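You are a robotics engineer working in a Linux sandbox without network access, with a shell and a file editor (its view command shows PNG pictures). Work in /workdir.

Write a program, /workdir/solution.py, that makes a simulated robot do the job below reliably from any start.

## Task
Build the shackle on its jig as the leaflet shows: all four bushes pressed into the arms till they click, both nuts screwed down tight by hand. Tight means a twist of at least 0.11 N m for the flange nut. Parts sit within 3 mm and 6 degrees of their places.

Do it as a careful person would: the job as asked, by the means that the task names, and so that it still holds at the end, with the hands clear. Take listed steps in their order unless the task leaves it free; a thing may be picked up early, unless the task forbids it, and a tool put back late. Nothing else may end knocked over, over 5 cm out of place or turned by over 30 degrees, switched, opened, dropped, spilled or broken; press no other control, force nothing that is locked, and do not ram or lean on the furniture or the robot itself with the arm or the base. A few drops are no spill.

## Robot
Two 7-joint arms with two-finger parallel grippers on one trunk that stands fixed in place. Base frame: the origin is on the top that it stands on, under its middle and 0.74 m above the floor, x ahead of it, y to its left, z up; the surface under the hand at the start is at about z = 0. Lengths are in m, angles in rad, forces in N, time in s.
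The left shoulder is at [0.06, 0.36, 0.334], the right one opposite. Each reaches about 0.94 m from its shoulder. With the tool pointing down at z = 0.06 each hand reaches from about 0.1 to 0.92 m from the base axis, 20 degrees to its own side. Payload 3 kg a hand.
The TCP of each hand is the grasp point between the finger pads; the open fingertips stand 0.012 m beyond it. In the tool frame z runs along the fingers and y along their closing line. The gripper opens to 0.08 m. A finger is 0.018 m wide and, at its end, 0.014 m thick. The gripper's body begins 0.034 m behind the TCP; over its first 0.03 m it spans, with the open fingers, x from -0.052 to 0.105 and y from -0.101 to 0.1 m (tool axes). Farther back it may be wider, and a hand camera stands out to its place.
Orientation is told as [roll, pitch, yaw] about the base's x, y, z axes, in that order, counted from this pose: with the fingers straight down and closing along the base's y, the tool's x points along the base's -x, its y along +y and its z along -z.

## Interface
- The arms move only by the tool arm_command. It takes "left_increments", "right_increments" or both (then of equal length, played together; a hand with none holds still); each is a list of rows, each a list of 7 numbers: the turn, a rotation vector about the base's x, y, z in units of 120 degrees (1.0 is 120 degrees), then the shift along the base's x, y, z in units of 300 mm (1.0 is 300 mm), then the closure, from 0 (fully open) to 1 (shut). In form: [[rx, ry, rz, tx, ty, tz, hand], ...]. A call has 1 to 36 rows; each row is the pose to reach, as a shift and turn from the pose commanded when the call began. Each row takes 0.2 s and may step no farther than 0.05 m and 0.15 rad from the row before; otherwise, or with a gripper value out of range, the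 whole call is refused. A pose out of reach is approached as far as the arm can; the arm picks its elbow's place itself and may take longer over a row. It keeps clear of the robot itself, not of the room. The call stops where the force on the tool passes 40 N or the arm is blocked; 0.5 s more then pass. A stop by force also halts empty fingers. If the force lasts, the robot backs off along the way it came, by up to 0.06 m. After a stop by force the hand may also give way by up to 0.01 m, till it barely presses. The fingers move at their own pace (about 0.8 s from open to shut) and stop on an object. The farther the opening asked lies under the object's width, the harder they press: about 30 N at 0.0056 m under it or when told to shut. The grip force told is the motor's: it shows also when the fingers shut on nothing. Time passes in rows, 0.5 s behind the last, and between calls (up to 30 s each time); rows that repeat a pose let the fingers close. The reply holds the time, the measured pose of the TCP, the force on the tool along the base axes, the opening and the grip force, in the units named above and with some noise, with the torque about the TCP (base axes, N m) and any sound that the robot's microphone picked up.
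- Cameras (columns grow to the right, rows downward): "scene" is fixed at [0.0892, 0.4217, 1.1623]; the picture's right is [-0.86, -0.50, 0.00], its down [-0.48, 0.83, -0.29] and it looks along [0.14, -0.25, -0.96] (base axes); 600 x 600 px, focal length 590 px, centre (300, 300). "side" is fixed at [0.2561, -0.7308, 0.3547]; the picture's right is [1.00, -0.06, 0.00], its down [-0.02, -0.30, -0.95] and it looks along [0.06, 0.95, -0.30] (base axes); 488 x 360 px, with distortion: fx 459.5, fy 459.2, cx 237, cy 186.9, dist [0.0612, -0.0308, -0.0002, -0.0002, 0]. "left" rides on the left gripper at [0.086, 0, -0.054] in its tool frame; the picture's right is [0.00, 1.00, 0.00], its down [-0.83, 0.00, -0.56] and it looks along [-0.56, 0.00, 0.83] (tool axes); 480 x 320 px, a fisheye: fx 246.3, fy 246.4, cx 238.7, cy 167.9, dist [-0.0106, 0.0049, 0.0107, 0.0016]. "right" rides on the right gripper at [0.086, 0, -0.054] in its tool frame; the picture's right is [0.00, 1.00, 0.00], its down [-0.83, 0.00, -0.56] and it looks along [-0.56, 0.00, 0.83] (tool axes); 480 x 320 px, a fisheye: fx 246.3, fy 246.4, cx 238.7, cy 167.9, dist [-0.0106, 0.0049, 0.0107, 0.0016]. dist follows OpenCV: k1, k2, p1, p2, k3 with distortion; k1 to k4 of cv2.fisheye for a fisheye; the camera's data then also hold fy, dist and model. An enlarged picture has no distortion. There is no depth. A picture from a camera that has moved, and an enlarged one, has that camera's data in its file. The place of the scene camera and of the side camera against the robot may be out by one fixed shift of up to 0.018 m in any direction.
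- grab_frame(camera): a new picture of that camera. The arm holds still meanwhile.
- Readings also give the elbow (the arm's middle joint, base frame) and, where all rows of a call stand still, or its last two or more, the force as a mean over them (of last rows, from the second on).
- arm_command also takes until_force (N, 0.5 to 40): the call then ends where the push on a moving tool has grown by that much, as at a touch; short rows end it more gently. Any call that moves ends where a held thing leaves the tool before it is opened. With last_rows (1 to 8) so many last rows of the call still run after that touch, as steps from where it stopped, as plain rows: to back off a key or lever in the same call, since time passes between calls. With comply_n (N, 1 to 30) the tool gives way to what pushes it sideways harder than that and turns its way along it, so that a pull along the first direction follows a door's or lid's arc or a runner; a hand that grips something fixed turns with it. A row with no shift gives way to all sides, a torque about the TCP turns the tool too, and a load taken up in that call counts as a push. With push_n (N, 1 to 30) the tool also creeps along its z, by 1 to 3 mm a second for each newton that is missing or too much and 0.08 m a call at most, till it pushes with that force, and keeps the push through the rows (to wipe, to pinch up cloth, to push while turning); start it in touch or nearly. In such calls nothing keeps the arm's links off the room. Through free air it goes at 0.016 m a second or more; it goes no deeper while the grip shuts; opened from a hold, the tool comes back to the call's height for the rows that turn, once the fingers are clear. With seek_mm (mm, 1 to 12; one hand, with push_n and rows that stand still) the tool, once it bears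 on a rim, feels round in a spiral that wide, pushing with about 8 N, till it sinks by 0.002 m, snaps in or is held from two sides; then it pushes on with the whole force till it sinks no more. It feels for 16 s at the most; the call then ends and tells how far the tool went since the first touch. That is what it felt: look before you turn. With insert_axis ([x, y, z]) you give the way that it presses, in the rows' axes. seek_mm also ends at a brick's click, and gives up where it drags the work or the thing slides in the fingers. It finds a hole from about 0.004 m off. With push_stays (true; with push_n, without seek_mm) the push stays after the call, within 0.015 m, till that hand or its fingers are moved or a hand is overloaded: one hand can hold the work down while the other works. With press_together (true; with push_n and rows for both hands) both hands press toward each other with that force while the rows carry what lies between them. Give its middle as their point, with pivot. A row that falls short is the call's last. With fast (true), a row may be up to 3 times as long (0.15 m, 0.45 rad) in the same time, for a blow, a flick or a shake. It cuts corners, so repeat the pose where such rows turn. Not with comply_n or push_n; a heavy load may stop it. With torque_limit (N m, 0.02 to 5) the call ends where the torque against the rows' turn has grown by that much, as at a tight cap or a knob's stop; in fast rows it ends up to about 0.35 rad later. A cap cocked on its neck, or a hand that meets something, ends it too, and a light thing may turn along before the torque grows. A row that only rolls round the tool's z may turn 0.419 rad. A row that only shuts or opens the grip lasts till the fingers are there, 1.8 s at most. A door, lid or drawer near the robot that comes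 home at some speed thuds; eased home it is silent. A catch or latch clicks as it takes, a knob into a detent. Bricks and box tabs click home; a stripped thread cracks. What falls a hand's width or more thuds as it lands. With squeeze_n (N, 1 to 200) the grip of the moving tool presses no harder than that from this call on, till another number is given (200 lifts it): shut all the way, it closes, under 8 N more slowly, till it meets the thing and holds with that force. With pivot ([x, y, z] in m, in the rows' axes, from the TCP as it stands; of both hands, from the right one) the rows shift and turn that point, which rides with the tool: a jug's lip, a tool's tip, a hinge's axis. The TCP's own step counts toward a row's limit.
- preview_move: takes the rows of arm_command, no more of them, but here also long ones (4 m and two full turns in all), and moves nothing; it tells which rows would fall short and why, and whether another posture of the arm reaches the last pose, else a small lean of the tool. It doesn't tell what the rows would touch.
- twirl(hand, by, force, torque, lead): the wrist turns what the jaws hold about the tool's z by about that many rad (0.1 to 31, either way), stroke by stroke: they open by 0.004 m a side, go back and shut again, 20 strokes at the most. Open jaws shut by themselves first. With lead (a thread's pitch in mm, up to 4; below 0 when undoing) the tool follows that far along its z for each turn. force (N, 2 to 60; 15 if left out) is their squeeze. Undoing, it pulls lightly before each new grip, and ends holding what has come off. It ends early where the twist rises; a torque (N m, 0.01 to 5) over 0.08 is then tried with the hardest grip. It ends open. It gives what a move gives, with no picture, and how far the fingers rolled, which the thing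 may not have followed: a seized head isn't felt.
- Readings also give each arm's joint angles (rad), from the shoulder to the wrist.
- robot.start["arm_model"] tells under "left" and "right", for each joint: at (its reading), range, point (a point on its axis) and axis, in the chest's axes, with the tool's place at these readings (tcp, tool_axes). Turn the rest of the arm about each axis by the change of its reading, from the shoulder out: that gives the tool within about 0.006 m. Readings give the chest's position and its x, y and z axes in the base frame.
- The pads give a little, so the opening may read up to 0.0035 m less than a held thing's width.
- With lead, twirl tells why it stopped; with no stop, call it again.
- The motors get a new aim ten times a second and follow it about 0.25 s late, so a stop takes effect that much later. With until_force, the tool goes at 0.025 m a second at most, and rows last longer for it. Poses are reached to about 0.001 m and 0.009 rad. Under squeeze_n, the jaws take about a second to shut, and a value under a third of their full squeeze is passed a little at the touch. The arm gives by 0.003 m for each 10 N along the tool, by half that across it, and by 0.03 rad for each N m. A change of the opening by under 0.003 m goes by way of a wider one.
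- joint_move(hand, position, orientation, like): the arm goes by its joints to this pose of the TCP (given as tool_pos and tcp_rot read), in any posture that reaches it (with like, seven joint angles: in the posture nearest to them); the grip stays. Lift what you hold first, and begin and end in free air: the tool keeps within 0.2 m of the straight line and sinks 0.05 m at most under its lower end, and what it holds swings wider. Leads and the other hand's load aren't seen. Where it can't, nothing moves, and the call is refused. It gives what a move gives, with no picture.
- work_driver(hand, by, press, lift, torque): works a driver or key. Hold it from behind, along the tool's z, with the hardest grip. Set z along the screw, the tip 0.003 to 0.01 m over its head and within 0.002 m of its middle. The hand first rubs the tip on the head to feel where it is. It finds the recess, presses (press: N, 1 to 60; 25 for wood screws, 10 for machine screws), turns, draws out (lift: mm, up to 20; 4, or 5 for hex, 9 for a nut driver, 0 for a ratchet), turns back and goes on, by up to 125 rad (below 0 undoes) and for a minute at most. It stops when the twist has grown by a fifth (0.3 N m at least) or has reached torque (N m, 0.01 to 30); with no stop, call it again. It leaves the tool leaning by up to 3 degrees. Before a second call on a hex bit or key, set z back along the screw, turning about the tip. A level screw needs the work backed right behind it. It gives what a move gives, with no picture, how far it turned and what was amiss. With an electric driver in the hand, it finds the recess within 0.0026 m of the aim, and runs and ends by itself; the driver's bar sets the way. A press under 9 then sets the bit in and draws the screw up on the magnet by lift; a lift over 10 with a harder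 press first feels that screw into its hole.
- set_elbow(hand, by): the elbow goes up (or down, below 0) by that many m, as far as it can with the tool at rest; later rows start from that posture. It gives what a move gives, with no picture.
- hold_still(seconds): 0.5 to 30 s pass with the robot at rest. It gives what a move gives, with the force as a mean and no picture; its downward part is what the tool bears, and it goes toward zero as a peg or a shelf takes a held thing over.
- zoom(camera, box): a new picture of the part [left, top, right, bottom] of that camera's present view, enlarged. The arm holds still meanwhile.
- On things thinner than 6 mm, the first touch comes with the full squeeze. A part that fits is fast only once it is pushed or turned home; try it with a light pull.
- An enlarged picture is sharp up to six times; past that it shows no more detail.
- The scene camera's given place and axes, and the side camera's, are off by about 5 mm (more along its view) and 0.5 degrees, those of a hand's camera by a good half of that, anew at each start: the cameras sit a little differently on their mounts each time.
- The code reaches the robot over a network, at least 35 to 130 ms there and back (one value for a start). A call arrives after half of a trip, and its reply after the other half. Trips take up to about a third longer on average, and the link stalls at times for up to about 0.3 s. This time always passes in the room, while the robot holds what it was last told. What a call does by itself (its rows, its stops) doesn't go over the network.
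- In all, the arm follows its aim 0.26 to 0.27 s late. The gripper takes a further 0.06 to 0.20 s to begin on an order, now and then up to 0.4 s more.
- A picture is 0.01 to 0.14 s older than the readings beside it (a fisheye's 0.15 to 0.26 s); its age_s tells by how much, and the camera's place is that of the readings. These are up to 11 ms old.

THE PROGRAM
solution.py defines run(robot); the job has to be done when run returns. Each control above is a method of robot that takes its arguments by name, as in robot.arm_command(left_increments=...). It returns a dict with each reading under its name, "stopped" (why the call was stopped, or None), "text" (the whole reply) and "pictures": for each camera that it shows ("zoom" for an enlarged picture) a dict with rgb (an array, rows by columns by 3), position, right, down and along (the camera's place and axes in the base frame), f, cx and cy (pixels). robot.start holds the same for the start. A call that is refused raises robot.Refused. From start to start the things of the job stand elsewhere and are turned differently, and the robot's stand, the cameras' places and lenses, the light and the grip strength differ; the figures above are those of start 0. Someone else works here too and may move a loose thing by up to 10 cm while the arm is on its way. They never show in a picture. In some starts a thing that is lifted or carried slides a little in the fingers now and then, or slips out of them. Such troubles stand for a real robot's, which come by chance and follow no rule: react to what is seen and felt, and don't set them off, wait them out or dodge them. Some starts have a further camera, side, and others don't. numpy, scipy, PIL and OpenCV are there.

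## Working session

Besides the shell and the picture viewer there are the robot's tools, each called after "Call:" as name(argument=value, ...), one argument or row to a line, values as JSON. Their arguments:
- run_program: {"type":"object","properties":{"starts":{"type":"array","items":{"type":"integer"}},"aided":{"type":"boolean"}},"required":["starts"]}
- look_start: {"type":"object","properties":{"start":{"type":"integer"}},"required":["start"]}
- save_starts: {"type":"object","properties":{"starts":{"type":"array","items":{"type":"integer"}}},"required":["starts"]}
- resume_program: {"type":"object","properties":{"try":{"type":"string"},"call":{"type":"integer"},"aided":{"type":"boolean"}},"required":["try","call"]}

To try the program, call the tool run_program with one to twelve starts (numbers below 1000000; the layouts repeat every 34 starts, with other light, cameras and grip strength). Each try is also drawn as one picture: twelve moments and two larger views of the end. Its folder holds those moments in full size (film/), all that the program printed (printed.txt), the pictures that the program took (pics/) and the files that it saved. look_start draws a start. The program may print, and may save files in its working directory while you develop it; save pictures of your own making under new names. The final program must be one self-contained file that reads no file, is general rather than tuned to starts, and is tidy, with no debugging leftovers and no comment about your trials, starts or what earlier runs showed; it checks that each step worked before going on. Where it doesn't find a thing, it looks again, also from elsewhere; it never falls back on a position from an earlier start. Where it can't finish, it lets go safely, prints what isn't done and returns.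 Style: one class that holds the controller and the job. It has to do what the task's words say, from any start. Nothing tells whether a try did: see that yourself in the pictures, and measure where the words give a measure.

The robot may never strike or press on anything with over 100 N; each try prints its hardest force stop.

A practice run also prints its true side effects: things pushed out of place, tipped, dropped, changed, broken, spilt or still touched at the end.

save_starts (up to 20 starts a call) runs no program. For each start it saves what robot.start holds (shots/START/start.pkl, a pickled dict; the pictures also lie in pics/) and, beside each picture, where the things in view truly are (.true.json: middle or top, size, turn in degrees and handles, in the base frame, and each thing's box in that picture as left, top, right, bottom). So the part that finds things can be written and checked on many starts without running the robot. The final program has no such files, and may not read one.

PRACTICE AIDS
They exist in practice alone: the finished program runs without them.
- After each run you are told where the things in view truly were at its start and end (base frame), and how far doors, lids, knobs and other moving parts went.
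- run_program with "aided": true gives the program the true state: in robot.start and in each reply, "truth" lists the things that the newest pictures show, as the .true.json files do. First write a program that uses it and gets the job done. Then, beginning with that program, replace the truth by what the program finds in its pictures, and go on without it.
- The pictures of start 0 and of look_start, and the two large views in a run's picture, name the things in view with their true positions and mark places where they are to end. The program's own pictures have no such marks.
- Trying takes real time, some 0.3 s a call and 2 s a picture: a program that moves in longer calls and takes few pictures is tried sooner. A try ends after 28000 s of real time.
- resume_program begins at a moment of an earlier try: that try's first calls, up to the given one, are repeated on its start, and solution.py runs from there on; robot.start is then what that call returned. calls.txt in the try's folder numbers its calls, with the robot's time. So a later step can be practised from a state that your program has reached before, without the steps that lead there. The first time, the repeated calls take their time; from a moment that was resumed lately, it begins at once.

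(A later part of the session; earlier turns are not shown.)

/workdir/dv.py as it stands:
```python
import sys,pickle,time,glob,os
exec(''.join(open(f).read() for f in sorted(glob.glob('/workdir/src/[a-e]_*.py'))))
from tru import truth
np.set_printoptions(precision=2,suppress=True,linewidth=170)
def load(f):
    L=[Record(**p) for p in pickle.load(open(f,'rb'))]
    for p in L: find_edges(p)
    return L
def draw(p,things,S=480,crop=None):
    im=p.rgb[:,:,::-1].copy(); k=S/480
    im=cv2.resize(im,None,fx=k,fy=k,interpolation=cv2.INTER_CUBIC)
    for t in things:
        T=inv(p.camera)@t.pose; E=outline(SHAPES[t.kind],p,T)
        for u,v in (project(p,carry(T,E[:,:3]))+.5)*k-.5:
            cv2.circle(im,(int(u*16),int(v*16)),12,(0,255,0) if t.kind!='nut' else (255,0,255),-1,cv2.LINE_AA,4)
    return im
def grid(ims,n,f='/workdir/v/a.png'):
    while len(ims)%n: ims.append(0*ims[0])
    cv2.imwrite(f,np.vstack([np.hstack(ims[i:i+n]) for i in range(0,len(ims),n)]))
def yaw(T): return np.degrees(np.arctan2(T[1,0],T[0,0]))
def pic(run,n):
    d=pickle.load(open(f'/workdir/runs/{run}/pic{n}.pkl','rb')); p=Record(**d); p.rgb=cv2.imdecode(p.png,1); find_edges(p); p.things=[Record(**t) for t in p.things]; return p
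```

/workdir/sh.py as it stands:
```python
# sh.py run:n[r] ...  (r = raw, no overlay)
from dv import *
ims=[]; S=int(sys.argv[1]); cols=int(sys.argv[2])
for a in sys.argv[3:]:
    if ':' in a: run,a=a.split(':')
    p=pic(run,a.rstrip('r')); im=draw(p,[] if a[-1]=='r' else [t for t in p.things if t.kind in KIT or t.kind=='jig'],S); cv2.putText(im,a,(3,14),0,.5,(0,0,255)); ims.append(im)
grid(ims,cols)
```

Call:
run_program(
  starts=[8,28,33,2,20,1],
)

```text
start 8: the program ran to its end; ended at 1254 s after 699 calls; force stops 0; side effects: none; picture: runs/028_start8/film.png
truly, at the start (base frame, m): shackle arm middle [0.352, 0.507, 0.027], turned -80.0 degrees; shackle arm middle [0.442, -0.03, 0.027], turned -87.0 degrees; shackle bolt middle [0.192, 0.238, 0.046], turned -108.0 degrees; shackle bolt middle [0.156, 0.123, 0.046], turned -14.0 degrees; twin spacer middle [0.397, 0.172, 0.011], turned 87.0 degrees; flanged bush middle [0.202, 0.582, 0.022], turned -59.0 degrees; flanged bush middle [0.187, 0.504, 0.022], turned -89.0 degrees; flanged bush middle [0.171, -0.057, 0.01], turned -107.0 degrees; flanged bush middle [0.308, -0.146, 0.022], turned 60.0 degrees; flange nut middle [0.38, 0.317, 0.007], turned 49.0 degrees; flange nut middle [0.221, 0.036, 0.007], turned -19.0 degrees; leaflet middle [0.625, 0.235, 0.133], turned -87.0 degrees; bolt kit board middle [0.281, 0.494, 0.01], turned -80.0 degrees; spacer kit board middle [0.37, -0.033, 0.01], turned -87.0 degrees
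truly, at the end (base frame, m): shackle arm middle [0.3, 0.201, 0.075], turned 90.0 degrees; shackle arm middle [0.3, 0.201, 0.031], turned -91.0 degrees; shackle bolt middle [0.3, 0.255, 0.058], turned 30.0 degrees; shackle bolt middle [0.3, 0.145, 0.058], turned 25.0 degrees; twin spacer middle [0.3, 0.201, 0.057], turned -90.0 degrees; flanged bush middle [0.301, 0.256, 0.08], turned -123.0 degrees; flanged bush middle [0.3, 0.146, 0.08], turned -100.0 degrees; flanged bush middle [0.301, 0.256, 0.036], turned -84.0 degrees; flanged bush middle [0.3, 0.146, 0.036], turned 90.0 degrees; flange nut middle [0.302, 0.218, 0.088], turned 84.0 degrees; flange nut middle [0.3, 0.145, 0.097], turned 25.0 degrees
Trying again: the bush has slipped out of the fingers.
Trying again: the bush is not where it was seen.
Trying again: no hand can get at the bush.
Trying again: the nut has slipped out of the fingers.
The shackle is built.
1254.1 214 301 MB

start 28: the program ran to its end; ended at 953 s after 440 calls; force stops 0; side effects: sh arm1 is still touched; picture: runs/028_start28/film.png
truly, at the start (base frame, m): shackle arm middle [0.425, 0.3, 0.027], turned -90.0 degrees; shackle arm middle [0.435, -0.211, 0.027], turned -86.0 degrees; shackle bolt middle [0.161, 0.162, 0.046], turned 86.0 degrees; shackle bolt middle [0.364, 0.17, 0.046], turned -41.0 degrees; twin spacer middle [0.458, 0.022, 0.011], turned 80.0 degrees; flanged bush middle [0.269, 0.472, 0.01], turned 156.0 degrees; flanged bush middle [0.299, 0.281, 0.022], turned -40.0 degrees; flanged bush middle [0.264, -0.17, 0.022], turned -155.0 degrees; flanged bush middle [0.289, -0.321, 0.022], turned -176.0 degrees; flange nut middle [0.328, 0.232, 0.019], turned -102.0 degrees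; flange nut middle [0.16, -0.114, 0.007], turned -85.0 degrees; leaflet middle [0.637, -0.018, 0.133], turned -89.0 degrees; spacer kit board middle [0.363, -0.216, 0.01], turned -86.0 degrees; bolt kit board middle [0.353, 0.301, 0.01], turned -90.0 degrees
truly, at the end (base frame, m): shackle arm middle [0.276, 0.077, 0.025], turned 89.0 degrees; shackle arm middle [0.3, 0.049, 0.141], turned 90.0 degrees; shackle bolt middle [0.336, 0.112, 0.021], turned 99.0 degrees; shackle bolt middle [0.357, -0.032, 0.017], turned 99.0 degrees; twin spacer middle [0.458, 0.022, 0.011], turned 80.0 degrees; flanged bush middle [0.269, 0.472, 0.01], turned 156.0 degrees; flanged bush middle [0.299, 0.281, 0.022], turned -40.0 degrees; flanged bush middle [0.264, -0.17, 0.022], turned -155.0 degrees; flanged bush middle [0.289, -0.321, 0.022], turned -176.0 degrees; flange nut middle [0.328, 0.232, 0.019], turned -102.0 degrees; flange nut middle [0.16, -0.114, 0.007], turned -85.0 degrees; spacer kit board middle [0.363, -0.216, 0.01], turned -86.0 degrees; bolt kit board middle [0.353, 0.301, 0.01], turned -90.0 degrees; leaflet middle [0.637, -0.018, 0.133], turned -89.0 degrees
Trying again: the arm does not go on.
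Trying again: the arm has slipped out of the fingers.
Trying again: the arm does not go on.
Trying again: the arm does not go on.
CRASH
953.1 83 298 MB

start 33: the program ran to its end; ended at 551 s after 316 calls; force stops 0; side effects: sh bush2 is still touched; picture: runs/028_start33/film.png
truly, at the start (base frame, m): shackle arm middle [0.403, 0.141, 0.027], turned -93.0 degrees; shackle arm middle [0.389, -0.432, 0.027], turned -105.0 degrees; shackle bolt middle [0.346, 0.014, 0.046], turned 3.0 degrees; shackle bolt middle [0.466, -0.053, 0.046], turned 106.0 degrees; twin spacer middle [0.16, -0.16, 0.011], turned -103.0 degrees; flanged bush middle [0.161, 0.217, 0.01], turned 61.0 degrees; flanged bush middle [0.26, 0.157, 0.022], turned -93.0 degrees; flanged bush middle [0.206, -0.396, 0.022], turned -163.0 degrees; flanged bush middle [0.281, -0.542, 0.01], turned -32.0 degrees; flange nut middle [0.187, 0.044, 0.007], turned 111.0 degrees; flange nut middle [0.344, -0.317, 0.019], turned 132.0 degrees; leaflet middle [0.648, -0.026, 0.133], turned -92.0 degrees; spacer kit board middle [0.319, -0.413, 0.01], turned -105.0 degrees; bolt kit board middle [0.331, 0.144, 0.01], turned -93.0 degrees
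truly, at the end (base frame, m): shackle arm middle [0.3, -0.1, 0.075], turned -90.0 degrees; shackle arm middle [0.3, -0.1, 0.031], turned 90.0 degrees; shackle bolt middle [0.3, -0.155, 0.058], turned 31.0 degrees; shackle bolt middle [0.3, -0.045, 0.058], turned 91.0 degrees; flanged bush middle [0.3, -0.155, 0.036], turned -178.0 degrees; flanged bush middle [0.26, 0.157, 0.022], turned -93.0 degrees; flanged bush middle [0.205, -0.396, 0.067], turned -163.0 degrees; flanged bush middle [0.3, -0.045, 0.036], turned 149.0 degrees; flange nut middle [0.187, 0.044, 0.007], turned 111.0 degrees; flange nut middle [0.344, -0.317, 0.019], turned 132.0 degrees; spacer kit board middle [0.319, -0.413, 0.01], turned -105.0 degrees
Trying again: the left hand finds no way.
Trying again: the left hand finds no way.
Trying again: the left hand finds no way.
Trying again: the left hand finds no way.
Trying again: the left hand finds no way.
Trying again: the left hand finds no way.
Trying again: the left hand finds no way.
Given up, as the left hand finds no way. Not built in: bush, bush, nut, nut
While withdrawing: the left hand finds no way.
While withdrawing: the left hand cannot get out of the way.
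551.1 122 299 MB

start 2: the program ran to its end; ended at 863 s after 565 calls; force stops 0; side effects: none; picture: runs/028_start2/film.png
truly, at the start (base frame, m): shackle arm middle [0.426, 0.085, 0.027], turned -88.0 degrees; shackle arm middle [0.394, -0.477, 0.027], turned -87.0 degrees; shackle bolt middle [0.294, -0.055, 0.046], turned -87.0 degrees; shackle bolt middle [0.441, -0.105, 0.046], turned -162.0 degrees; twin spacer middle [0.183, -0.231, 0.011], turned 56.0 degrees; flanged bush middle [0.356, 0.243, 0.01], turned 3.0 degrees; flanged bush middle [0.169, 0.114, 0.01], turned -140.0 degrees; flanged bush middle [0.328, -0.45, 0.022], turned -113.0 degrees; flanged bush middle [0.25, -0.526, 0.022], turned -110.0 degrees; flange nut middle [0.132, -0.023, 0.007], turned 137.0 degrees; flange nut middle [0.307, -0.375, 0.019], turned 98.0 degrees; leaflet middle [0.596, -0.276, 0.133], turned -89.0 degrees; spacer kit board middle [0.322, -0.481, 0.01], turned -87.0 degrees; bolt kit board middle [0.354, 0.083, 0.01], turned -88.0 degrees
truly, at the end (base frame, m): shackle arm middle [0.426, 0.085, 0.027], turned -88.0 degrees; shackle arm middle [0.3, -0.2, 0.031], turned 90.0 degrees; shackle bolt middle [0.3, -0.255, 0.058], turned -151.0 degrees; shackle bolt middle [0.3, -0.145, 0.058], turned 150.0 degrees; twin spacer middle [0.183, -0.231, 0.011], turned 56.0 degrees; flanged bush middle [0.356, 0.243, 0.01], turned 3.0 degrees; flanged bush middle [0.3, -0.145, 0.036], turned -20.0 degrees; flanged bush middle [0.3, -0.255, 0.036], turned 127.0 degrees; flanged bush middle [0.25, -0.526, 0.022], turned -110.0 degrees; flange nut middle [0.132, -0.023, 0.007], turned 137.0 degrees; flange nut middle [0.307, -0.375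, 0.019], turned 98.0 degrees
Trying again: the bolt has slipped out of the fingers.
Trying again: the left hand finds no way.
Trying again: the left hand finds no way.
Trying again: the left hand finds no way.
Trying again: no hand can get at the spacer.
Trying again: no hand can get at the spacer.
Trying again: no hand can get at the spacer.
Trying again: the left hand finds no way.
Trying again: the left hand finds no way.
Trying again: no hand can get at the spacer.
Trying again: no hand can get at the spacer.
Given up, as no hand can get at the spacer. Not built in: spacer, arm, bush, bush, nut, nut
863.4 201 298 MB

start 20: the program ran to its end; ended at 1018 s after 721 calls; force stops 0; side effects: sh bush2 is still touched; picture: runs/028_start20/film.png
truly, at the start (base frame, m): shackle arm middle [0.417, 0.185, 0.027], turned -92.0 degrees; shackle arm middle [0.404, -0.357, 0.027], turned -91.0 degrees; shackle bolt middle [0.393, 0.357, 0.01], turned -10.0 degrees; shackle bolt middle [0.167, 0.107, 0.046], turned 164.0 degrees; twin spacer middle [0.344, -0.068, 0.021], turned -138.0 degrees; flanged bush middle [0.237, 0.237, 0.022], turned 49.0 degrees; flanged bush middle [0.252, 0.169, 0.022], turned 98.0 degrees; flanged bush middle [0.186, -0.39, 0.01], turned 165.0 degrees; flanged bush middle [0.273, -0.461, 0.022], turned -41.0 degrees; flange nut middle [0.151, 0.044, 0.007], turned -116.0 degrees; flange nut middle [0.051, -0.217, 0.007], turned 55.0 degrees; leaflet middle [0.595, -0.056, 0.133], turned -94.0 degrees; spacer kit board middle [0.332, -0.355, 0.01], turned -91.0 degrees; bolt kit board middle [0.345, 0.188, 0.01], turned -92.0 degrees
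truly, at the end (base frame, m): shackle arm middle [0.301, -0.101, 0.075], turned -90.0 degrees; shackle arm middle [0.3, -0.1, 0.031], turned -90.0 degrees; shackle bolt middle [0.3, -0.045, 0.058], turned -151.0 degrees; shackle bolt middle [0.3, -0.155, 0.058], turned 89.0 degrees; twin spacer middle [0.3, -0.101, 0.057], turned 90.0 degrees; flanged bush middle [0.3, -0.156, 0.08], turned -161.0 degrees; flanged bush middle [0.3, -0.045, 0.036], turned 125.0 degrees; flanged bush middle [0.184, -0.393, 0.015], turned 175.0 degrees; flanged bush middle [0.3, -0.155, 0.036], turned 51.0 degrees; flange nut middle [0.151, 0.044, 0.007], turned -116.0 degrees; flange nut middle [0.051, -0.217, 0.007], turned 55.0 degrees; spacer kit board middle [0.332, -0.355, 0.01], turned -91.0 degrees
Trying again: the bolt does not go on.
Trying again: the right hand finds no way.
Trying again: the fingers did not get the bush.
Trying again: the right hand finds no way.
Trying again: no hand can get at the bush.
Trying again: the right hand finds no way.
Trying again: no hand can get at the bush.
Trying again: the right hand finds no way.
Trying again: no hand can get at the bush.
Trying again: the right hand finds no way.
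Given up, as the right hand finds no way. Not built in: bush, nut, nut
While withdrawing: the right hand finds no way.
While withdrawing: the right hand cannot get out of the way.
1018.0 261 298 MB

start 1: the program ran to its end; ended at 1575 s after 1034 calls; force stops 0; side effects: none; picture: runs/028_start1/film.png
truly, at the start (base frame, m): shackle arm middle [0.359, 0.311, 0.027], turned -87.0 degrees; shackle arm middle [0.361, -0.224, 0.027], turned -69.0 degrees; shackle bolt middle [0.372, 0.15, 0.046], turned -71.0 degrees; shackle bolt middle [0.381, 0.026, 0.046], turned 106.0 degrees; twin spacer middle [0.225, -0.013, 0.022], turned 135.0 degrees; flanged bush middle [0.138, 0.452, 0.01], turned 97.0 degrees; flanged bush middle [0.265, 0.319, 0.022], turned -128.0 degrees; flanged bush middle [0.252, -0.208, 0.022], turned -153.0 degrees; flanged bush middle [0.263, -0.366, 0.022], turned 67.0 degrees; flange nut middle [0.156, 0.254, 0.007], turned 125.0 degrees; flange nut middle [0.355, -0.072, 0.007], turned -178.0 degrees; leaflet middle [0.553, 0.148, 0.133], turned -93.0 degrees; bolt kit board middle [0.287, 0.306, 0.01], turned -87.0 degrees; spacer kit board middle [0.294, -0.251, 0.01], turned -69.0 degrees
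truly, at the end (base frame, m): shackle arm middle [0.251, 0.05, 0.075], turned -90.0 degrees; shackle arm middle [0.251, 0.05, 0.031], turned -90.0 degrees; shackle bolt middle [0.25, -0.005, 0.058], turned -96.0 degrees; shackle bolt middle [0.25, 0.105, 0.058], turned 150.0 degrees; twin spacer middle [0.251, 0.05, 0.057], turned 90.0 degrees; flanged bush middle [0.251, 0.105, 0.08], turned -10.0 degrees; flanged bush middle [0.251, 0.105, 0.036], turned -91.0 degrees; flanged bush middle [0.251, -0.005, 0.036], turned 149.0 degrees; flanged bush middle [0.251, -0.005, 0.08], turned 47.0 degrees; flange nut middle [0.156, 0.254, 0.007], turned 125.0 degrees; flange nut middle [0.25, -0.005, 0.097], turned -33.0 degrees
Trying again: the arm has slipped out of the fingers.
Trying again: the arm has slipped out of the fingers.
Trying again: the bush has slipped out of the fingers.
Trying again: no hand can get at the nut.
Trying again: no hand can get at the nut.
Trying again: no hand can get at the nut.
Trying again: no hand can get at the nut.
Trying again: no hand can get at the nut.
Trying again: no hand can get at the nut.
Trying again: no hand can get at the nut.
Given up, as no hand can get at the nut. Not built in: nut
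1575.1 308 299 MB
```

```bash
cd /workdir/runs/028_start8 && grep -v "^checkpoint\|plan_pick" log.txt | cut -c1-210 | awk '/check_grip|peck|down|press|twirl|TROUB|close_on|find_loose|heard|stopp/' | tail -62
```

```text
down [-0.66 -0.9  27.29] [ 0.7  0.  -0.7]
press touch [ 1.08  0.47 -1.15] [ 1.1 -0.4  5.7]
#215 t313 c0.7 press ['heard: snaptime']
#228 t342 c0.0 close_on bush 28.3
#234 t350 c0.6 check_grip [ 0.07  0.52 -0.02] [ 0.  -0.5 -0. ] clear0.49
peck [0 0 0] -6.1 [-0.37 -0.35] [ 0.5 -0.1  1.2]
down [-0.27 -0.15 25.76] [0.6 0.  0.4]
press touch [ 0.45  0.28 -1.25] [-0.6 -0.4  5.7]
#253 t390 c1.1 press ['heard: snaptime']
#267 t422 c0.0 close_on spacer 7.9
#273 t435 c0.4 check_grip [0.72 0.48 0.34] [0.  0.3 0.1] clear0.27
peck [0 0 0] -7.1 [ 0.75 -0.44] [-0.3 -0.8 -2.2]
down [0.37 0.01 1.65] [-1.3 -0.1 -3.1]
#297 t476 c0.0 close_on arm 22.8
#304 t489 c0.6 check_grip [-0.09  0.34  0.02] [-0.   0.4  0.1] clear0.36
peck [0 0 0] -7.2 [ 0.34 -0.7 ] [-0.4 -0.2 -2.5]
down [ 0.25 -0.3   0.16] [ 0.4 -0.2  0.5]
#324 t538 c0.0 close_on bush 29.5
#329 t545 c0.5 check_grip [ 0.05  0.34 -0.41] [-0.   0.1  0. ] clear0.50
peck [0 0 0] -6.6 [0.15 0.09] [0.2 1.6 0.5]
down [ 0.05 -0.01 27.01] [ 0.1  0.9 -0.2]
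press touch [ 0.78  0.58 -0.5 ] [-0.7  0.   2.7]
pressed [ 1.38 -0.42 -1.4 ] [0.4 0.4 2.6] True
#348 t584 c0.8 press ['heard: snap']
#362 t635 c0.0 close_on bush 29.1
#365 TROUBLE the bush has slipped out of the fingers
#411 t682 c7.3 find_loose_parts ji0:0.45 le63:0.32 sp0:0.50 bo0:0.44 ar0:0.38 sp0:0.27 ar0:0.36 bu0:0.47 bu0:0.49 bo0:0.46 bu0:0.50 bo0:0.45 nu0:0.66 nu0:0.62 bu65:0.27
#418 TROUBLE the bush is not where it was seen
#465 t742 c8.9 find_loose_parts ji0:0.45 le63:0.32 sp0:0.50 bo0:0.44 ar0:0.38 sp0:0.27 ar0:0.36 bu0:0.47 bu0:0.49 bo0:0.46 bu0:0.50 bo0:0.45 nu0:0.62 nu0:0.60 bu69:0.56
#476 t782 c0.0 close_on nut 18.7
#482 t795 c0.5 check_grip [-5.42  0.06  3.11] [ 0.  -1.2  0. ] clear0.53
#486 t802 c2.1 put_down [436.4 298.3]
#486 TROUBLE no hand can get at the bush
#535 t848 c10.1 find_loose_parts ji0:0.45 le63:0.32 sp0:0.50 bo0:0.44 ar0:0.38 sp0:0.27 ar0:0.36 bu0:0.47 bu0:0.49 bo0:0.46 bu0:0.50 bo0:0.45 nu0:0.61 nu0:0.60 bu67:0.56
#548 t883 c0.0 close_on bush 29.2
#554 t901 c0.5 check_grip [ 0.32  0.54 -0.54] [-0. -0. -0.] clear0.50
peck [0 0 0] -6.6 [-0.97 -0.02] [-0.1  0.2 -0.4]
down [ 0.15  0.47 25.71] [ 0.2  0.1 -0.5]
press touch [ 0.43  0.78 -0.5 ] [-0.4 -1.8  4.2]
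pressed [ 1.13  1.48 -1.3 ] [0.7 0.6 1.4] True
#570 t931 c0.7 press ['heard: snap']
#582 t947 c0.0 close_on nut 18.7
#587 t953 c0.6 check_grip [-0.18  0.52 -0.17] [-0.  -0.1 -0. ] clear0.53
peck [0 0 0] -2.5 [0.67 0.65] [ 0.  -0.2  0.3]
down [ 0.67  0.65 11.06] [ 0.  -0.2  0.3]
twirl [ 0.56 -0.07  4.86] .4015, 0.6116]
twirl [ 0.94 -0.73  0.66] .6116]
twirl [-0.42 -0.16  0.16] tcp_rot: [0.0, -0.005, 2.0]
stopped: the twist at the wrist rose to the torque asked for
#609 t1122 c0.0 close_on nut 18.8
#612 TROUBLE the nut has slipped out of the fingers
#663 t1178 c2.2 find_loose_parts ji0:0.45 le63:0.32 sp0:0.50 bo0:0.44 ar0:0.38 sp0:0.27 ar0:0.36 bu0:0.47 bu0:0.49 bo0:0.46 bu0:0.50 bo0:0.45 nu0:0.53 bu0:0.50 nu0:0.56
#676 t1199 c0.0 close_on nut 18.6
#681 t1206 c0.6 check_grip [-5.49  0.22  4.24] [-0.  -2.7 -0. ] clear0.51
peck [0 0 0] -3.1 [0.85 0.38] [ 1.  -0.3  4.4]
down [ 1.48 -0.26 10.2 ] [ 0.1 -0.9  1.8]
twirl [-7.58 -2.38  7.48] .2975, 0.2495, 0.1163]
stopped: the grip shut on nothing
twirl [-7.58 -2.38  7.48] , 0.1163]
stopped: the jaws are shut, and hold nothing
twirl [-7.58 -2.38  7.48] 5, 0.1163]
stopped: the jaws are shut, and hold nothing
```

```bash
cd /workdir/runs/028_start8 && grep -n "twirl" -A0 texts.txt | cut -c1-420; sed -n '/^36[0-6] /p;/^61[0-3] /p;/^68[0-9] /p' texts.txt | cut -c1-260; grep -n "inspect" log.txt | tail -16 | cut -c1-140
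```

```text
435:592 twirl {'hand': 'right', 'by': 25, 'force': 15, 'torque': 0.18, 'lead': 1.75} 1023.1 right [299.9 144.7 112.9] [-0.5, 0.1, -0.5] 0.0298 fingers rolled: 21.118 ; strokes: 7
436:593 twirl {'hand': 'right', 'by': 25, 'force': 15, 'torque': 0.18, 'lead': 1.75} 1082.6 right [300.4 144.2 108.7] [-0.6, -0.6, 0.2] 0.0298 fingers rolled: 15.708 ; strokes: 6
437:594 twirl {'hand': 'right', 'by': 25, 'force': 15, 'torque': 0.18, 'lead': 1.75} 1104.0 right [300.3 144.3 108.2] [-1.2, 0.1, -0.4] 0.0298 fingers rolled: 0.716 ; strokes: 2 ; stopped: the twist at the wrist rose to the torque asked for
--
501:688 twirl {'hand': 'right', 'by': 25, 'force': 15, 'torque': 0.18, 'lead': 1.75} 1234.1 right [297.5 249.5 116.3] [0.1, 0.5, -0.4] 0.0 fingers rolled: 1.745 ; strokes: 2 ; stopped: the grip shut on nothing
502:689 twirl {'hand': 'right', 'by': 25, 'force': 15, 'torque': 0.18, 'lead': 1.75} 1236.2 right [297.5 249.5 116.3] [0.1, -0.6, -0.3] 0.0 fingers rolled: 0.0 ; strokes: 0 ; stopped: the jaws are shut, and hold nothing
503:690 twirl {'hand': 'right', 'by': 25, 'force': 15, 'torque': 0.18, 'lead': 1.75} 1238.2 right [297.5 249.5 116.3] [-0.4, 0.3, 0.0] 0.0 fingers rolled: 0.0 ; strokes: 0 ; stopped: the jaws are shut, and hold nothing
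361 arm_command {'left_increments': 8, 'until_force': 6} 634.0 left [203.2 585.2  35.1] [0.4, 0.1, 0.3] 0.0404 
362 arm_command {'left_increments': 2} 635.2 left [203.2 585.2  35.1] [-0.4, -0.2, 0.2] 0.0291 
363 arm_command {'left_increments': 4} 636.6 left [204.3 584.7  80.3] [-0.2, -0.6, -0.2] 0.0291 
364 preview_move ok
365 arm_command {'left_increments': 19} 641.3 left [306.2 270.2 156.3] [-0.2, -0.5, -0.1] 0.0 heard: thud ; stopped in row 17 (left hand): the held thing left the tool; the commanded pose is now the measured one
366 preview_move ok
610 arm_command {'right_increments': 4} 1123.2 right [436.1 297.8  60.8] [-1.0, -0.2, -0.4] 0.0188 
611 preview_move ok
612 arm_command {'right_increments': 25} 1127.6 right [404.6 277.4 124.3] [-0.1, 0.8, -0.2] 0.0 stopped in row 17 (right hand): the held thing left the tool; the commanded pose is now the measured one
613 preview_move ok
680 hold_still {'seconds': 0.5} 1206.1 right [299.9 255.2 146.6] [-0.1, 0.7, 0.5] 0.0186 
682 arm_command {'right_increments': 1} 1207.5 right [297.4 250.5 135. ] [0.6, -0.4, -0.6] 0.0186 
683 arm_command {'right_increments': 2} 1208.5 right [298.2 249.8 126.4] [-0.4, 0.2, -0.7] 0.0186 
684 arm_command {'right_increments': 1} 1209.2 right [298.3 249.9 124.8] [-0.1, -0.6, 0.1] 0.0186 
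685 arm_command {'right_increments': 9, 'until_force': 7} 1211.6 right [298.3 250.5 119.5] [1.0, -0.3, 4.4] 0.0186 
686 arm_command {'right_increments': 1, 'until_force': 7} 1212.4 right [298.8 250.5 119.3] [0.4, -0.5, 9.4] 0.0186 
687 arm_command {'right_increments': 11, 'until_force': 4} 1213.7 right [299.1 249.8 119.2] [0.1, -0.9, 1.8] 0.0186 stopped in row 3 (right hand): the force on the tool changed by as much as was asked; the commanded pose now lies on the row's line, as far alon
688 twirl {'hand': 'right', 'by': 25, 'force': 15, 'torque': 0.18, 'lead': 1.75} 1234.1 right [297.5 249.5 116.3] [0.1, 0.5, -0.4] 0.0 fingers rolled: 1.745 ; strokes: 2 ; stopped: the grip shut on nothing
689 twirl {'hand': 'right', 'by': 25, 'force': 15, 'torque': 0.18, 'lead': 1.75} 1236.2 right [297.5 249.5 116.3] [0.1, -0.6, -0.3] 0.0 fingers rolled: 0.0 ; strokes: 0 ; stopped: the jaws are shut, and hold nothing
116:#356 t611 c0.3 inspect bush [201.81 581.86  12.01] lean0.0 yaw0.0 d[-0.02 -0.18  0.01] clear0.57
118:#360 t624 c0.2 inspect bush [201.82 581.9   12.07] lean0.0 yaw0.0 d[0.02 0.04 0.06] clear0.59
126:#418 t705 c0.2 inspect bush [516.62  84.47   8.61] lean65.3 yaw1.3 d[4.4  3.54 0.07] clear0.18
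131:#470 t769 c0.3 inspect nut [380.66 317.34  -0.  ] lean0.0 yaw-10.5 d[ 0.56  0.12 -0.  ] clear0.70
133:#474 t775 c0.2 inspect nut [380.85 317.35   0.01] lean0.0 yaw-10.6 d[0.19 0.   0.01] clear0.79
141:#540 t872 c0.3 inspect bush [338.31 307.93   8.46] lean66.0 yaw86.2 d[0.47 1.14 0.68] clear0.55
143:#545 t877 c0.1 inspect bush [338.18 307.57   7.54] lean65.3 yaw86.1 d[-0.11 -0.41 -0.81] clear0.65
151:#564 t912 c0.2 inspect bush [299.22 255.93  70.  ] lean0.0 yaw-180.0 d[-0.75  1.21  0.  ] clear0.44
157:#575 t937 c0.2 inspect nut [221.38  36.19  -0.  ] lean0.0 yaw41.6 d[ 0.9   0.51 -0.  ] clear0.69
159:#579 t941 c0.2 inspect nut [221.48  36.11  -0.01] lean0.0 yaw41.8 d[ 0.1  -0.08 -0.01] clear0.80
209:#598 t1108 c0.3 inspect nut [299.73 144.52  90.01] lean0.0 yaw84.9 d[-0.29 -0.2   0.01] clear0.67
212:#602 t1113 c0.2 inspect nut [435.66 297.49  -0.01] lean0.0 yaw-0.1 d[-0.47 -0.41 -0.01] clear0.68
214:#606 t1116 c0.2 inspect nut [435.6  297.49  -0.01] lean0.0 yaw-0.9 d[-0.06  0.   -0.  ] clear0.79
222:#668 t1189 c0.2 inspect nut [462.54 283.25  -0.  ] lean0.0 yaw12.7 d[-0.15  0.82 -0.  ] clear0.68
224:#673 t1194 c0.2 inspect nut [462.28 283.43  -0.02] lean0.0 yaw12.9 d[-0.26  0.19 -0.02] clear0.79
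275:#694 t1242 c0.3 inspect nut [307.49 249.21 103.  ] lean180.0 yaw78.1 d[ 7.52 -5.51 -0.  ] clear0.28
```

```bash
cd /workdir && python sh.py 330 4 028_start8:482r 482 681r 681 676r 587r 587 418r 2>&1 | tail -3; ls runs/028_start8/pic*.pkl | sed 's/.*pic//;s/.pkl//' | sort -n | tail -45 | tr '\n' ' '
```

```text
    d=pickle.load(open(f'/workdir/runs/{run}/pic{n}.pkl','rb')); p=Record(**d); p.rgb=cv2.imdecode(p.png,1); find_edges(p); p.things=[Record(**t) for t in p.things]; return p
                  ~~~~^^^^^^^^^^^^^^^^^^^^^^^^^^^^^^^^^^^^^^^^
FileNotFoundError: [Errno 2] No such file or directory: '/workdir/runs/028_start8/pic676.pkl'
526 527 528 532 533 534 535 540 545 554 564 575 579 587 598 602 606 621 622 623 624 629 630 631 632 636 637 638 639 646 647 648 649 653 654 655 656 660 661 662 663 668 673 681 694 
```

```bash
cd /workdir && python sh.py 330 4 028_start8:482r 482 681r 681 606 587r 587 418
```

```text
(no output)
```

View /workdir/v/a.png

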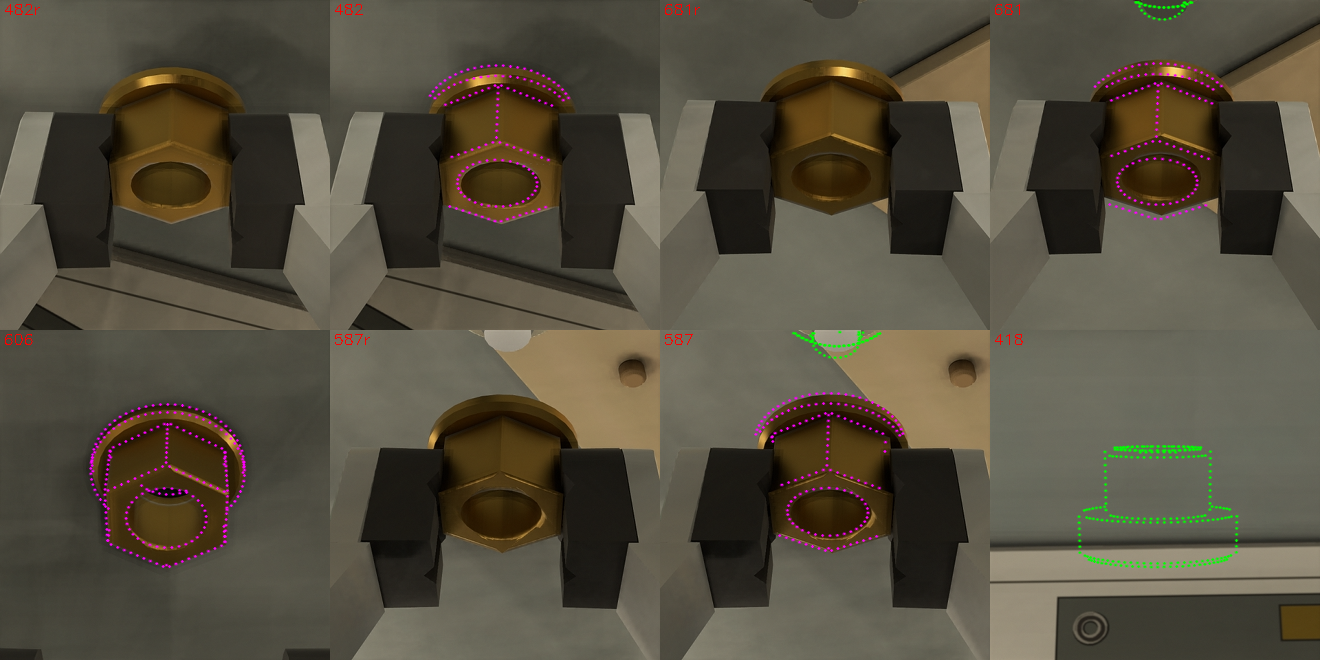

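```bash
cd /workdir/runs && for s in 8 28 33 2 20 1; do echo == $s; awk '/close_on/{k=$5} /check_grip/{print k,$0}' 028_start$s/log.txt | sed 's/ t[0-9]* c[0-9.]* check_grip//;s/  */ /g' | awk '{gsub(/[\[\]]/," ");if ($3*$3+$4*$4+$5*$5>1.7 || $7*$7>4 || $6*$6+$8*$8>25) print}' | sed 's/  */ /g'; grep "left the tool" 028_start$s/texts.txt | cut -c1-150; done; tail -12 028_start28/log.txt
```

```text
== 8
bolt #118 0.08 0.26 -0.11 -0. 0.2 12. clear0.46
bolt #143 0.2 0.43 -0.17 2.1 -0.1 11.8 clear0.45
nut #482 -5.42 0.06 3.11 0. -1.2 0. clear0.53
nut #681 -5.49 0.22 4.24 -0. -2.7 -0. clear0.51
365 arm_command {'left_increments': 19} 641.3 left [306.2 270.2 156.3] [-0.2, -0.5, -0.1] 0.0 heard: thud ; stopped in row 17 (left hand): the held th
612 arm_command {'right_increments': 25} 1127.6 right [404.6 277.4 124.3] [-0.1, 0.8, -0.2] 0.0 stopped in row 17 (right hand): the held thing left th
== 28
bolt #117 0.33 -0.56 11.29 -0.8 -10.4 9. clear0.27
bolt #142 -2.8 -0.24 9.02 -0.4 -4.6 12. clear0.24
arm #168 -6.15 0.06 -0.07 -0. -14.8 0. clear0.15
arm #223 4.77 0.06 9.33 -0. -7.1 0. clear0.20
arm #243 -3.59 -0.16 1.88 0. -6.4 -0. clear0.17
arm #345 -0.55 0.34 3.34 0. 2.1 0.1 clear0.37
arm #389 -1.15 -0.03 -0.5 -0. 7.1 -0. clear0.34
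275 arm_command {'right_increments': 14, 'until_force': 7} 545.0 right [300.7  60.2  88.2] [0.3, 0.3, 0.8] 0.0 stopped in row 7 (right hand): the held
== 33
bolt #110 0.34 -0.27 -0.13 -0. -0.2 21. clear0.46
bolt #135 0.33 -0.15 -0. -0. -0.1 -27. clear0.46
== 2
bolt #110 0.27 -0.09 -0.09 0. -0.2 -12. clear0.45
bolt #194 0.32 -0.3 -0.03 0.1 -0.2 18. clear0.46
133 arm_command {'left_increments': 14} 189.4 left [ 354.1 -132.2  112. ] [-0.5, 0.0, 0.5] 0.0 stopped in row 9 (left hand): the held thing left the t
== 20
bolt #173 -6.1 -1.22 -3.99 -11.6 12.1 3.2 clear0.15
bolt #207 0.26 -0.3 2.45 -22.4 -2.9 8.5 clear0.26
== 1
bolt #149 0.16 0.11 0.04 -0. -0. 24. clear0.46
bolt #175 -0.28 0.39 -0.11 -0.1 -0.3 30. clear0.46
203 arm_command {'left_increments': 15} 289.7 left [ 358.2 -216.4   82.6] [0.7, 0.4, 0.3] 0.0 stopped in row 1 (left hand): the held thing left the to
393 arm_command {'right_increments': 36} 580.2 right [360.1 303.7  81.8] [0.0, -0.2, 1.6] 0.0002 stopped in row 1 (right hand): the held thing left th
493 arm_command {'left_increments': 26} 720.2 left [374.1 266.4 185.5] [-0.3, 0.7, -0.7] 0.0003 heard: thud ; stopped in row 17 (left hand): the held 
  File "solution.py", line 1315, in fetch
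    hand = self.bring(parts, seat)
  File "solution.py", line 1294, in bring
    self.hand_over(hand, self.meeting(hand, part, part))
    ~~~~~~~~~~~~~~^^^^^^^^^^^^^^^^^^^^^^^^^^^^^^^^^^^^^^
  File "solution.py", line 1464, in new
    out = old(self, *a, **k)
  File "solution.py", line 1210, in hand_over
    taker, part, grip = OTHER[giver], self.held[giver], meeting.grip
                                                        ^^^^^^^^^^^^
AttributeError: 'NoneType' object has no attribute 'grip'
```

```bash
cd /workdir/runs && grep -v "^checkpoint\|plan_pick" 028_start28/log.txt | cut -c1-150 | head -52
```

```text
#98 t122 c11.0 calibrate [300.2   49.68  -0.  ] lean0.0 yaw-89.9 [ 3.99 -2.69 -2.19] [ 0.2 -0.3  0. ] [-0.4  -0.43  9.59] [ 0.   0.4 -0.1]
#98 t122 c10.1 find_loose_parts ji0:0.46 le63:0.35 bo0:0.43 sp0:0.46 sp1:0.58 ar0:0.56 ar0:0.56 nu0:0.62 bu0:0.59 bu0:0.58 bu0:0.57 bo0:0.54 nu0:0.51 
#105 t156 c0.2 inspect bolt [161.37 160.73  -0.  ] lean0.1 yaw24.6 d[-0.28 -1.19 -0.  ] clear0.46
#109 t160 c0.2 inspect bolt [161.45 160.65   0.  ] lean0.1 yaw24.5 d[ 0.09 -0.08  0.01] clear0.48
#111 t164 c0.0 close_on bolt 11.4
#117 t170 c0.9 check_grip [ 0.33 -0.56 11.29] [ -0.8 -10.4   9. ] clear0.27
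peck [0 0 0] -7.8 [-0.34 -0.28] [ 0.2 -0.3 -0.9]
down [ 0.56  0.12 -1.34] [ 0.7  0.4 -0.9]
#123 t180 c1.1 put_on 
#127 t183 c0.2 inspect bolt [304.29 106.03  12.  ] lean0.0 yaw30.1 d[ 4.16  1.35 -0.  ] clear0.12
#131 t188 c0.2 inspect bolt [364.22 169.12   0.  ] lean0.1 yaw12.2 d[ 0.56 -0.65  0.  ] clear0.45
#135 t191 c0.2 inspect bolt [364.32 168.94   0.01] lean0.1 yaw12.2 d[ 0.11 -0.19  0.  ] clear0.48
#137 t196 c0.0 close_on bolt 11.5
#142 t202 c0.9 check_grip [-2.8  -0.24  9.02] [-0.4 -4.6 12. ] clear0.24
peck [0 0 0] -5.8 [ 0.29 -0.7 ] [ 0.  -0.2 -0.6]
down [ 0.39 -0.9  -1.51] [ 0.4 -0.4 -0.8]
#148 t210 c1.3 put_on 
#152 t214 c0.2 inspect bolt [293.26  -2.15  12.  ] lean0.0 yaw-29.7 d[-7.    3.17  0.  ] clear0.12
#156 t222 c0.2 inspect arm [426.49 301.02  20.03] lean0.0 yaw90.0 d[0.92 0.97 0.03] clear0.47
#160 t226 c0.2 inspect arm [426.58 301.14  20.08] lean0.1 yaw90.0 d[0.09 0.12 0.05] clear0.58
#162 t230 c0.0 close_on arm 22.5
#168 t238 c0.5 check_grip [-6.15  0.06 -0.07] [ -0.  -14.8   0. ] clear0.15
peck [0 0 0] -7.3 [-0.52 -0.37] [-0.7 -0.5 -0.8]
down [0.1  0.34 3.59] [-0.6  0.6  0.7]
peck [0 0 0] -7.2 [ 0.12 -0.62] [ 0.8  0.3 -1.4]
down [ 0.64 -0.61  3.74] [-1.5 -0.5  0.7]
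peck [0.9 0.  0.1] -6.9 [ 0.81 -0.31] [-0.9 -0.1 -1. ]
down [0.37 0.42 4.01] [ 0.5 -0.3  0.1]
peck [-0.73  0.53 -0.1 ] -6.9 [-0.49  1.4 ] [-0.4 -1.3 -0.9]
down [-0.56 -0.68  3.61] [-0.9 -0.9  0.6]
peck [ 0.28 -0.86  0.  ] -6.4 [ 0.82 -0.61] [ 0.6  0.4 -0.1]
down [-0.58 -0.31  3.58] [-0.4 -0.3  0.6]
peck [0.28 0.86 0.21] -6.9 [-0.08  0.39] [ 0.3  0.1 -1.2]
down [ 0.61 -0.68  3.71] [ 0.5 -0.9 -1. ]
peck [-0.73 -0.53 -0.21] -6.4 [-1.16 -0.2 ] [ 0.3  0.5 -0.5]
down [ 0.52 -0.58  3.71] [-0.2 -0.9  0.2]
peck [ 1.8 -0.   0.1] -6.8 [1.92 0.3 ] [-0.2  2.1 -0.4]
down [0.12 0.22 3.81] [-0.4  0.1  0.6]
peck [-1.46  1.06 -0.1 ] -6.8 [-1.88  0.7 ] [-0.2  0.8 -1. ]
down [ 0.24 -0.38  3.81] [0.1 1.  0.5]
peck [ 0.56 -1.71  0.  ] -7.5 [ 0.72 -2.6 ] [ 0.1  0.1 -0.7]
down [ 0.72 -0.38  3.71] [-0.8  1.2  0.5]
peck [0.56 1.71 0.21] -7.0 [0.92 1.7 ] [-0.6  0.4 -1.7]
down [0.62 0.52 3.71] [ 0.6 -1.1  1.2]
peck [-1.46 -1.06 -0.21] -6.9 [-1.98 -0.8 ] [-0.3  0.4 -0.7]
down [0.55 0.22 3.91] [ 0.5 -0.3  0.9]
#219 t393 c1.7 put_on 
#219 TROUBLE the arm does not go on
#223 t400 c0.7 check_grip [4.77 0.06 9.33] [-0.  -7.1  0. ] clear0.20
#227 t407 c1.5 put_down [ 480.4 -450.7]
#231 t411 c0.2 inspect arm [ 469.33 -450.98   -0.  ] lean0.0 yaw0.4 d[-0.59 -1.34 -0.  ] clear0.50
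#235 t415 c0.2 inspect arm [ 469.39 -451.07    0.02] lean0.1 yaw0.4 d[ 0.07 -0.09  0.02] clear0.58
```

```bash
cd /workdir && python sh.py 330 4 028_start28:117 127 168 160 028_start20:173 207 028_start2:110 028_start1:149; for s in 8 28 33 2 20 1; do grep calibrate runs/028_start$s/log.txt | cut -c1-170; done; python - <<'E'
import pickle,numpy as np
for s in (8,28,33,2,20,1):
    S=pickle.load(open(f'/workdir/shots/{s}/start.pkl','rb'))
    print(s,[(round(S['pictures'][h]['f'],1),round(S['pictures'][h]['cx'],1),round(S['pictures'][h]['cy'],1)) for h in ('left','right')])
E
```

```text
#99 t120 c11.1 calibrate [300.   199.72  -0.  ] lean0.0 yaw90.0 [ 0.99 -0.53  3.17] [0.4 0.  0. ] [ 2.63 -3.31 -1.89] [ 0.1 -0.2 -0.3]
#98 t122 c11.0 calibrate [300.2   49.68  -0.  ] lean0.0 yaw-89.9 [ 3.99 -2.69 -2.19] [ 0.2 -0.3  0. ] [-0.4  -0.43  9.59] [ 0.   0.4 -0.1]
#95 t115 c11.3 calibrate [ 300.03 -100.03   -0.  ] lean0.0 yaw90.0 [ 0.71 -5.   -4.43] [0.  0.2 0.1] [ 0.47 -1.47  2.48] [ 0.4 -0.3 -0.2]
#94 t118 c10.7 calibrate [ 300.05 -200.08   -0.  ] lean0.0 yaw90.0 [-1.66  1.21  1.09] [ 0.4 -0.1 -0.2] [ 3.53 -1.04  3.53] [0.1 0.2 0.4]
#98 t118 c12.2 calibrate [300.07 -99.97   0.  ] lean0.0 yaw90.0 [-0.59  0.37 -2.45] [ 0.1 -0.  -0. ] [ 1.85 -0.66 -3.67] [-0.2 -0.1 -0.1]
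#104 t125 c11.5 calibrate [249.94  49.74   0.  ] lean0.0 yaw90.1 [1.51 0.13 4.56] [ 0.   0.  -0.3] [1.87 2.78 2.01] [-0.1 -0.3 -0.4]
8 [(246.3, 238.7, 167.9), (246.3, 238.7, 167.9)]
28 [(246.3, 238.7, 167.9), (246.3, 238.7, 167.9)]
33 [(246.3, 238.7, 167.9), (246.3, 238.7, 167.9)]
2 [(246.3, 238.7, 167.9), (246.3, 238.7, 167.9)]
20 [(246.3, 238.7, 167.9), (246.3, 238.7, 167.9)]
1 [(246.3, 238.7, 167.9), (246.3, 238.7, 167.9)]
```

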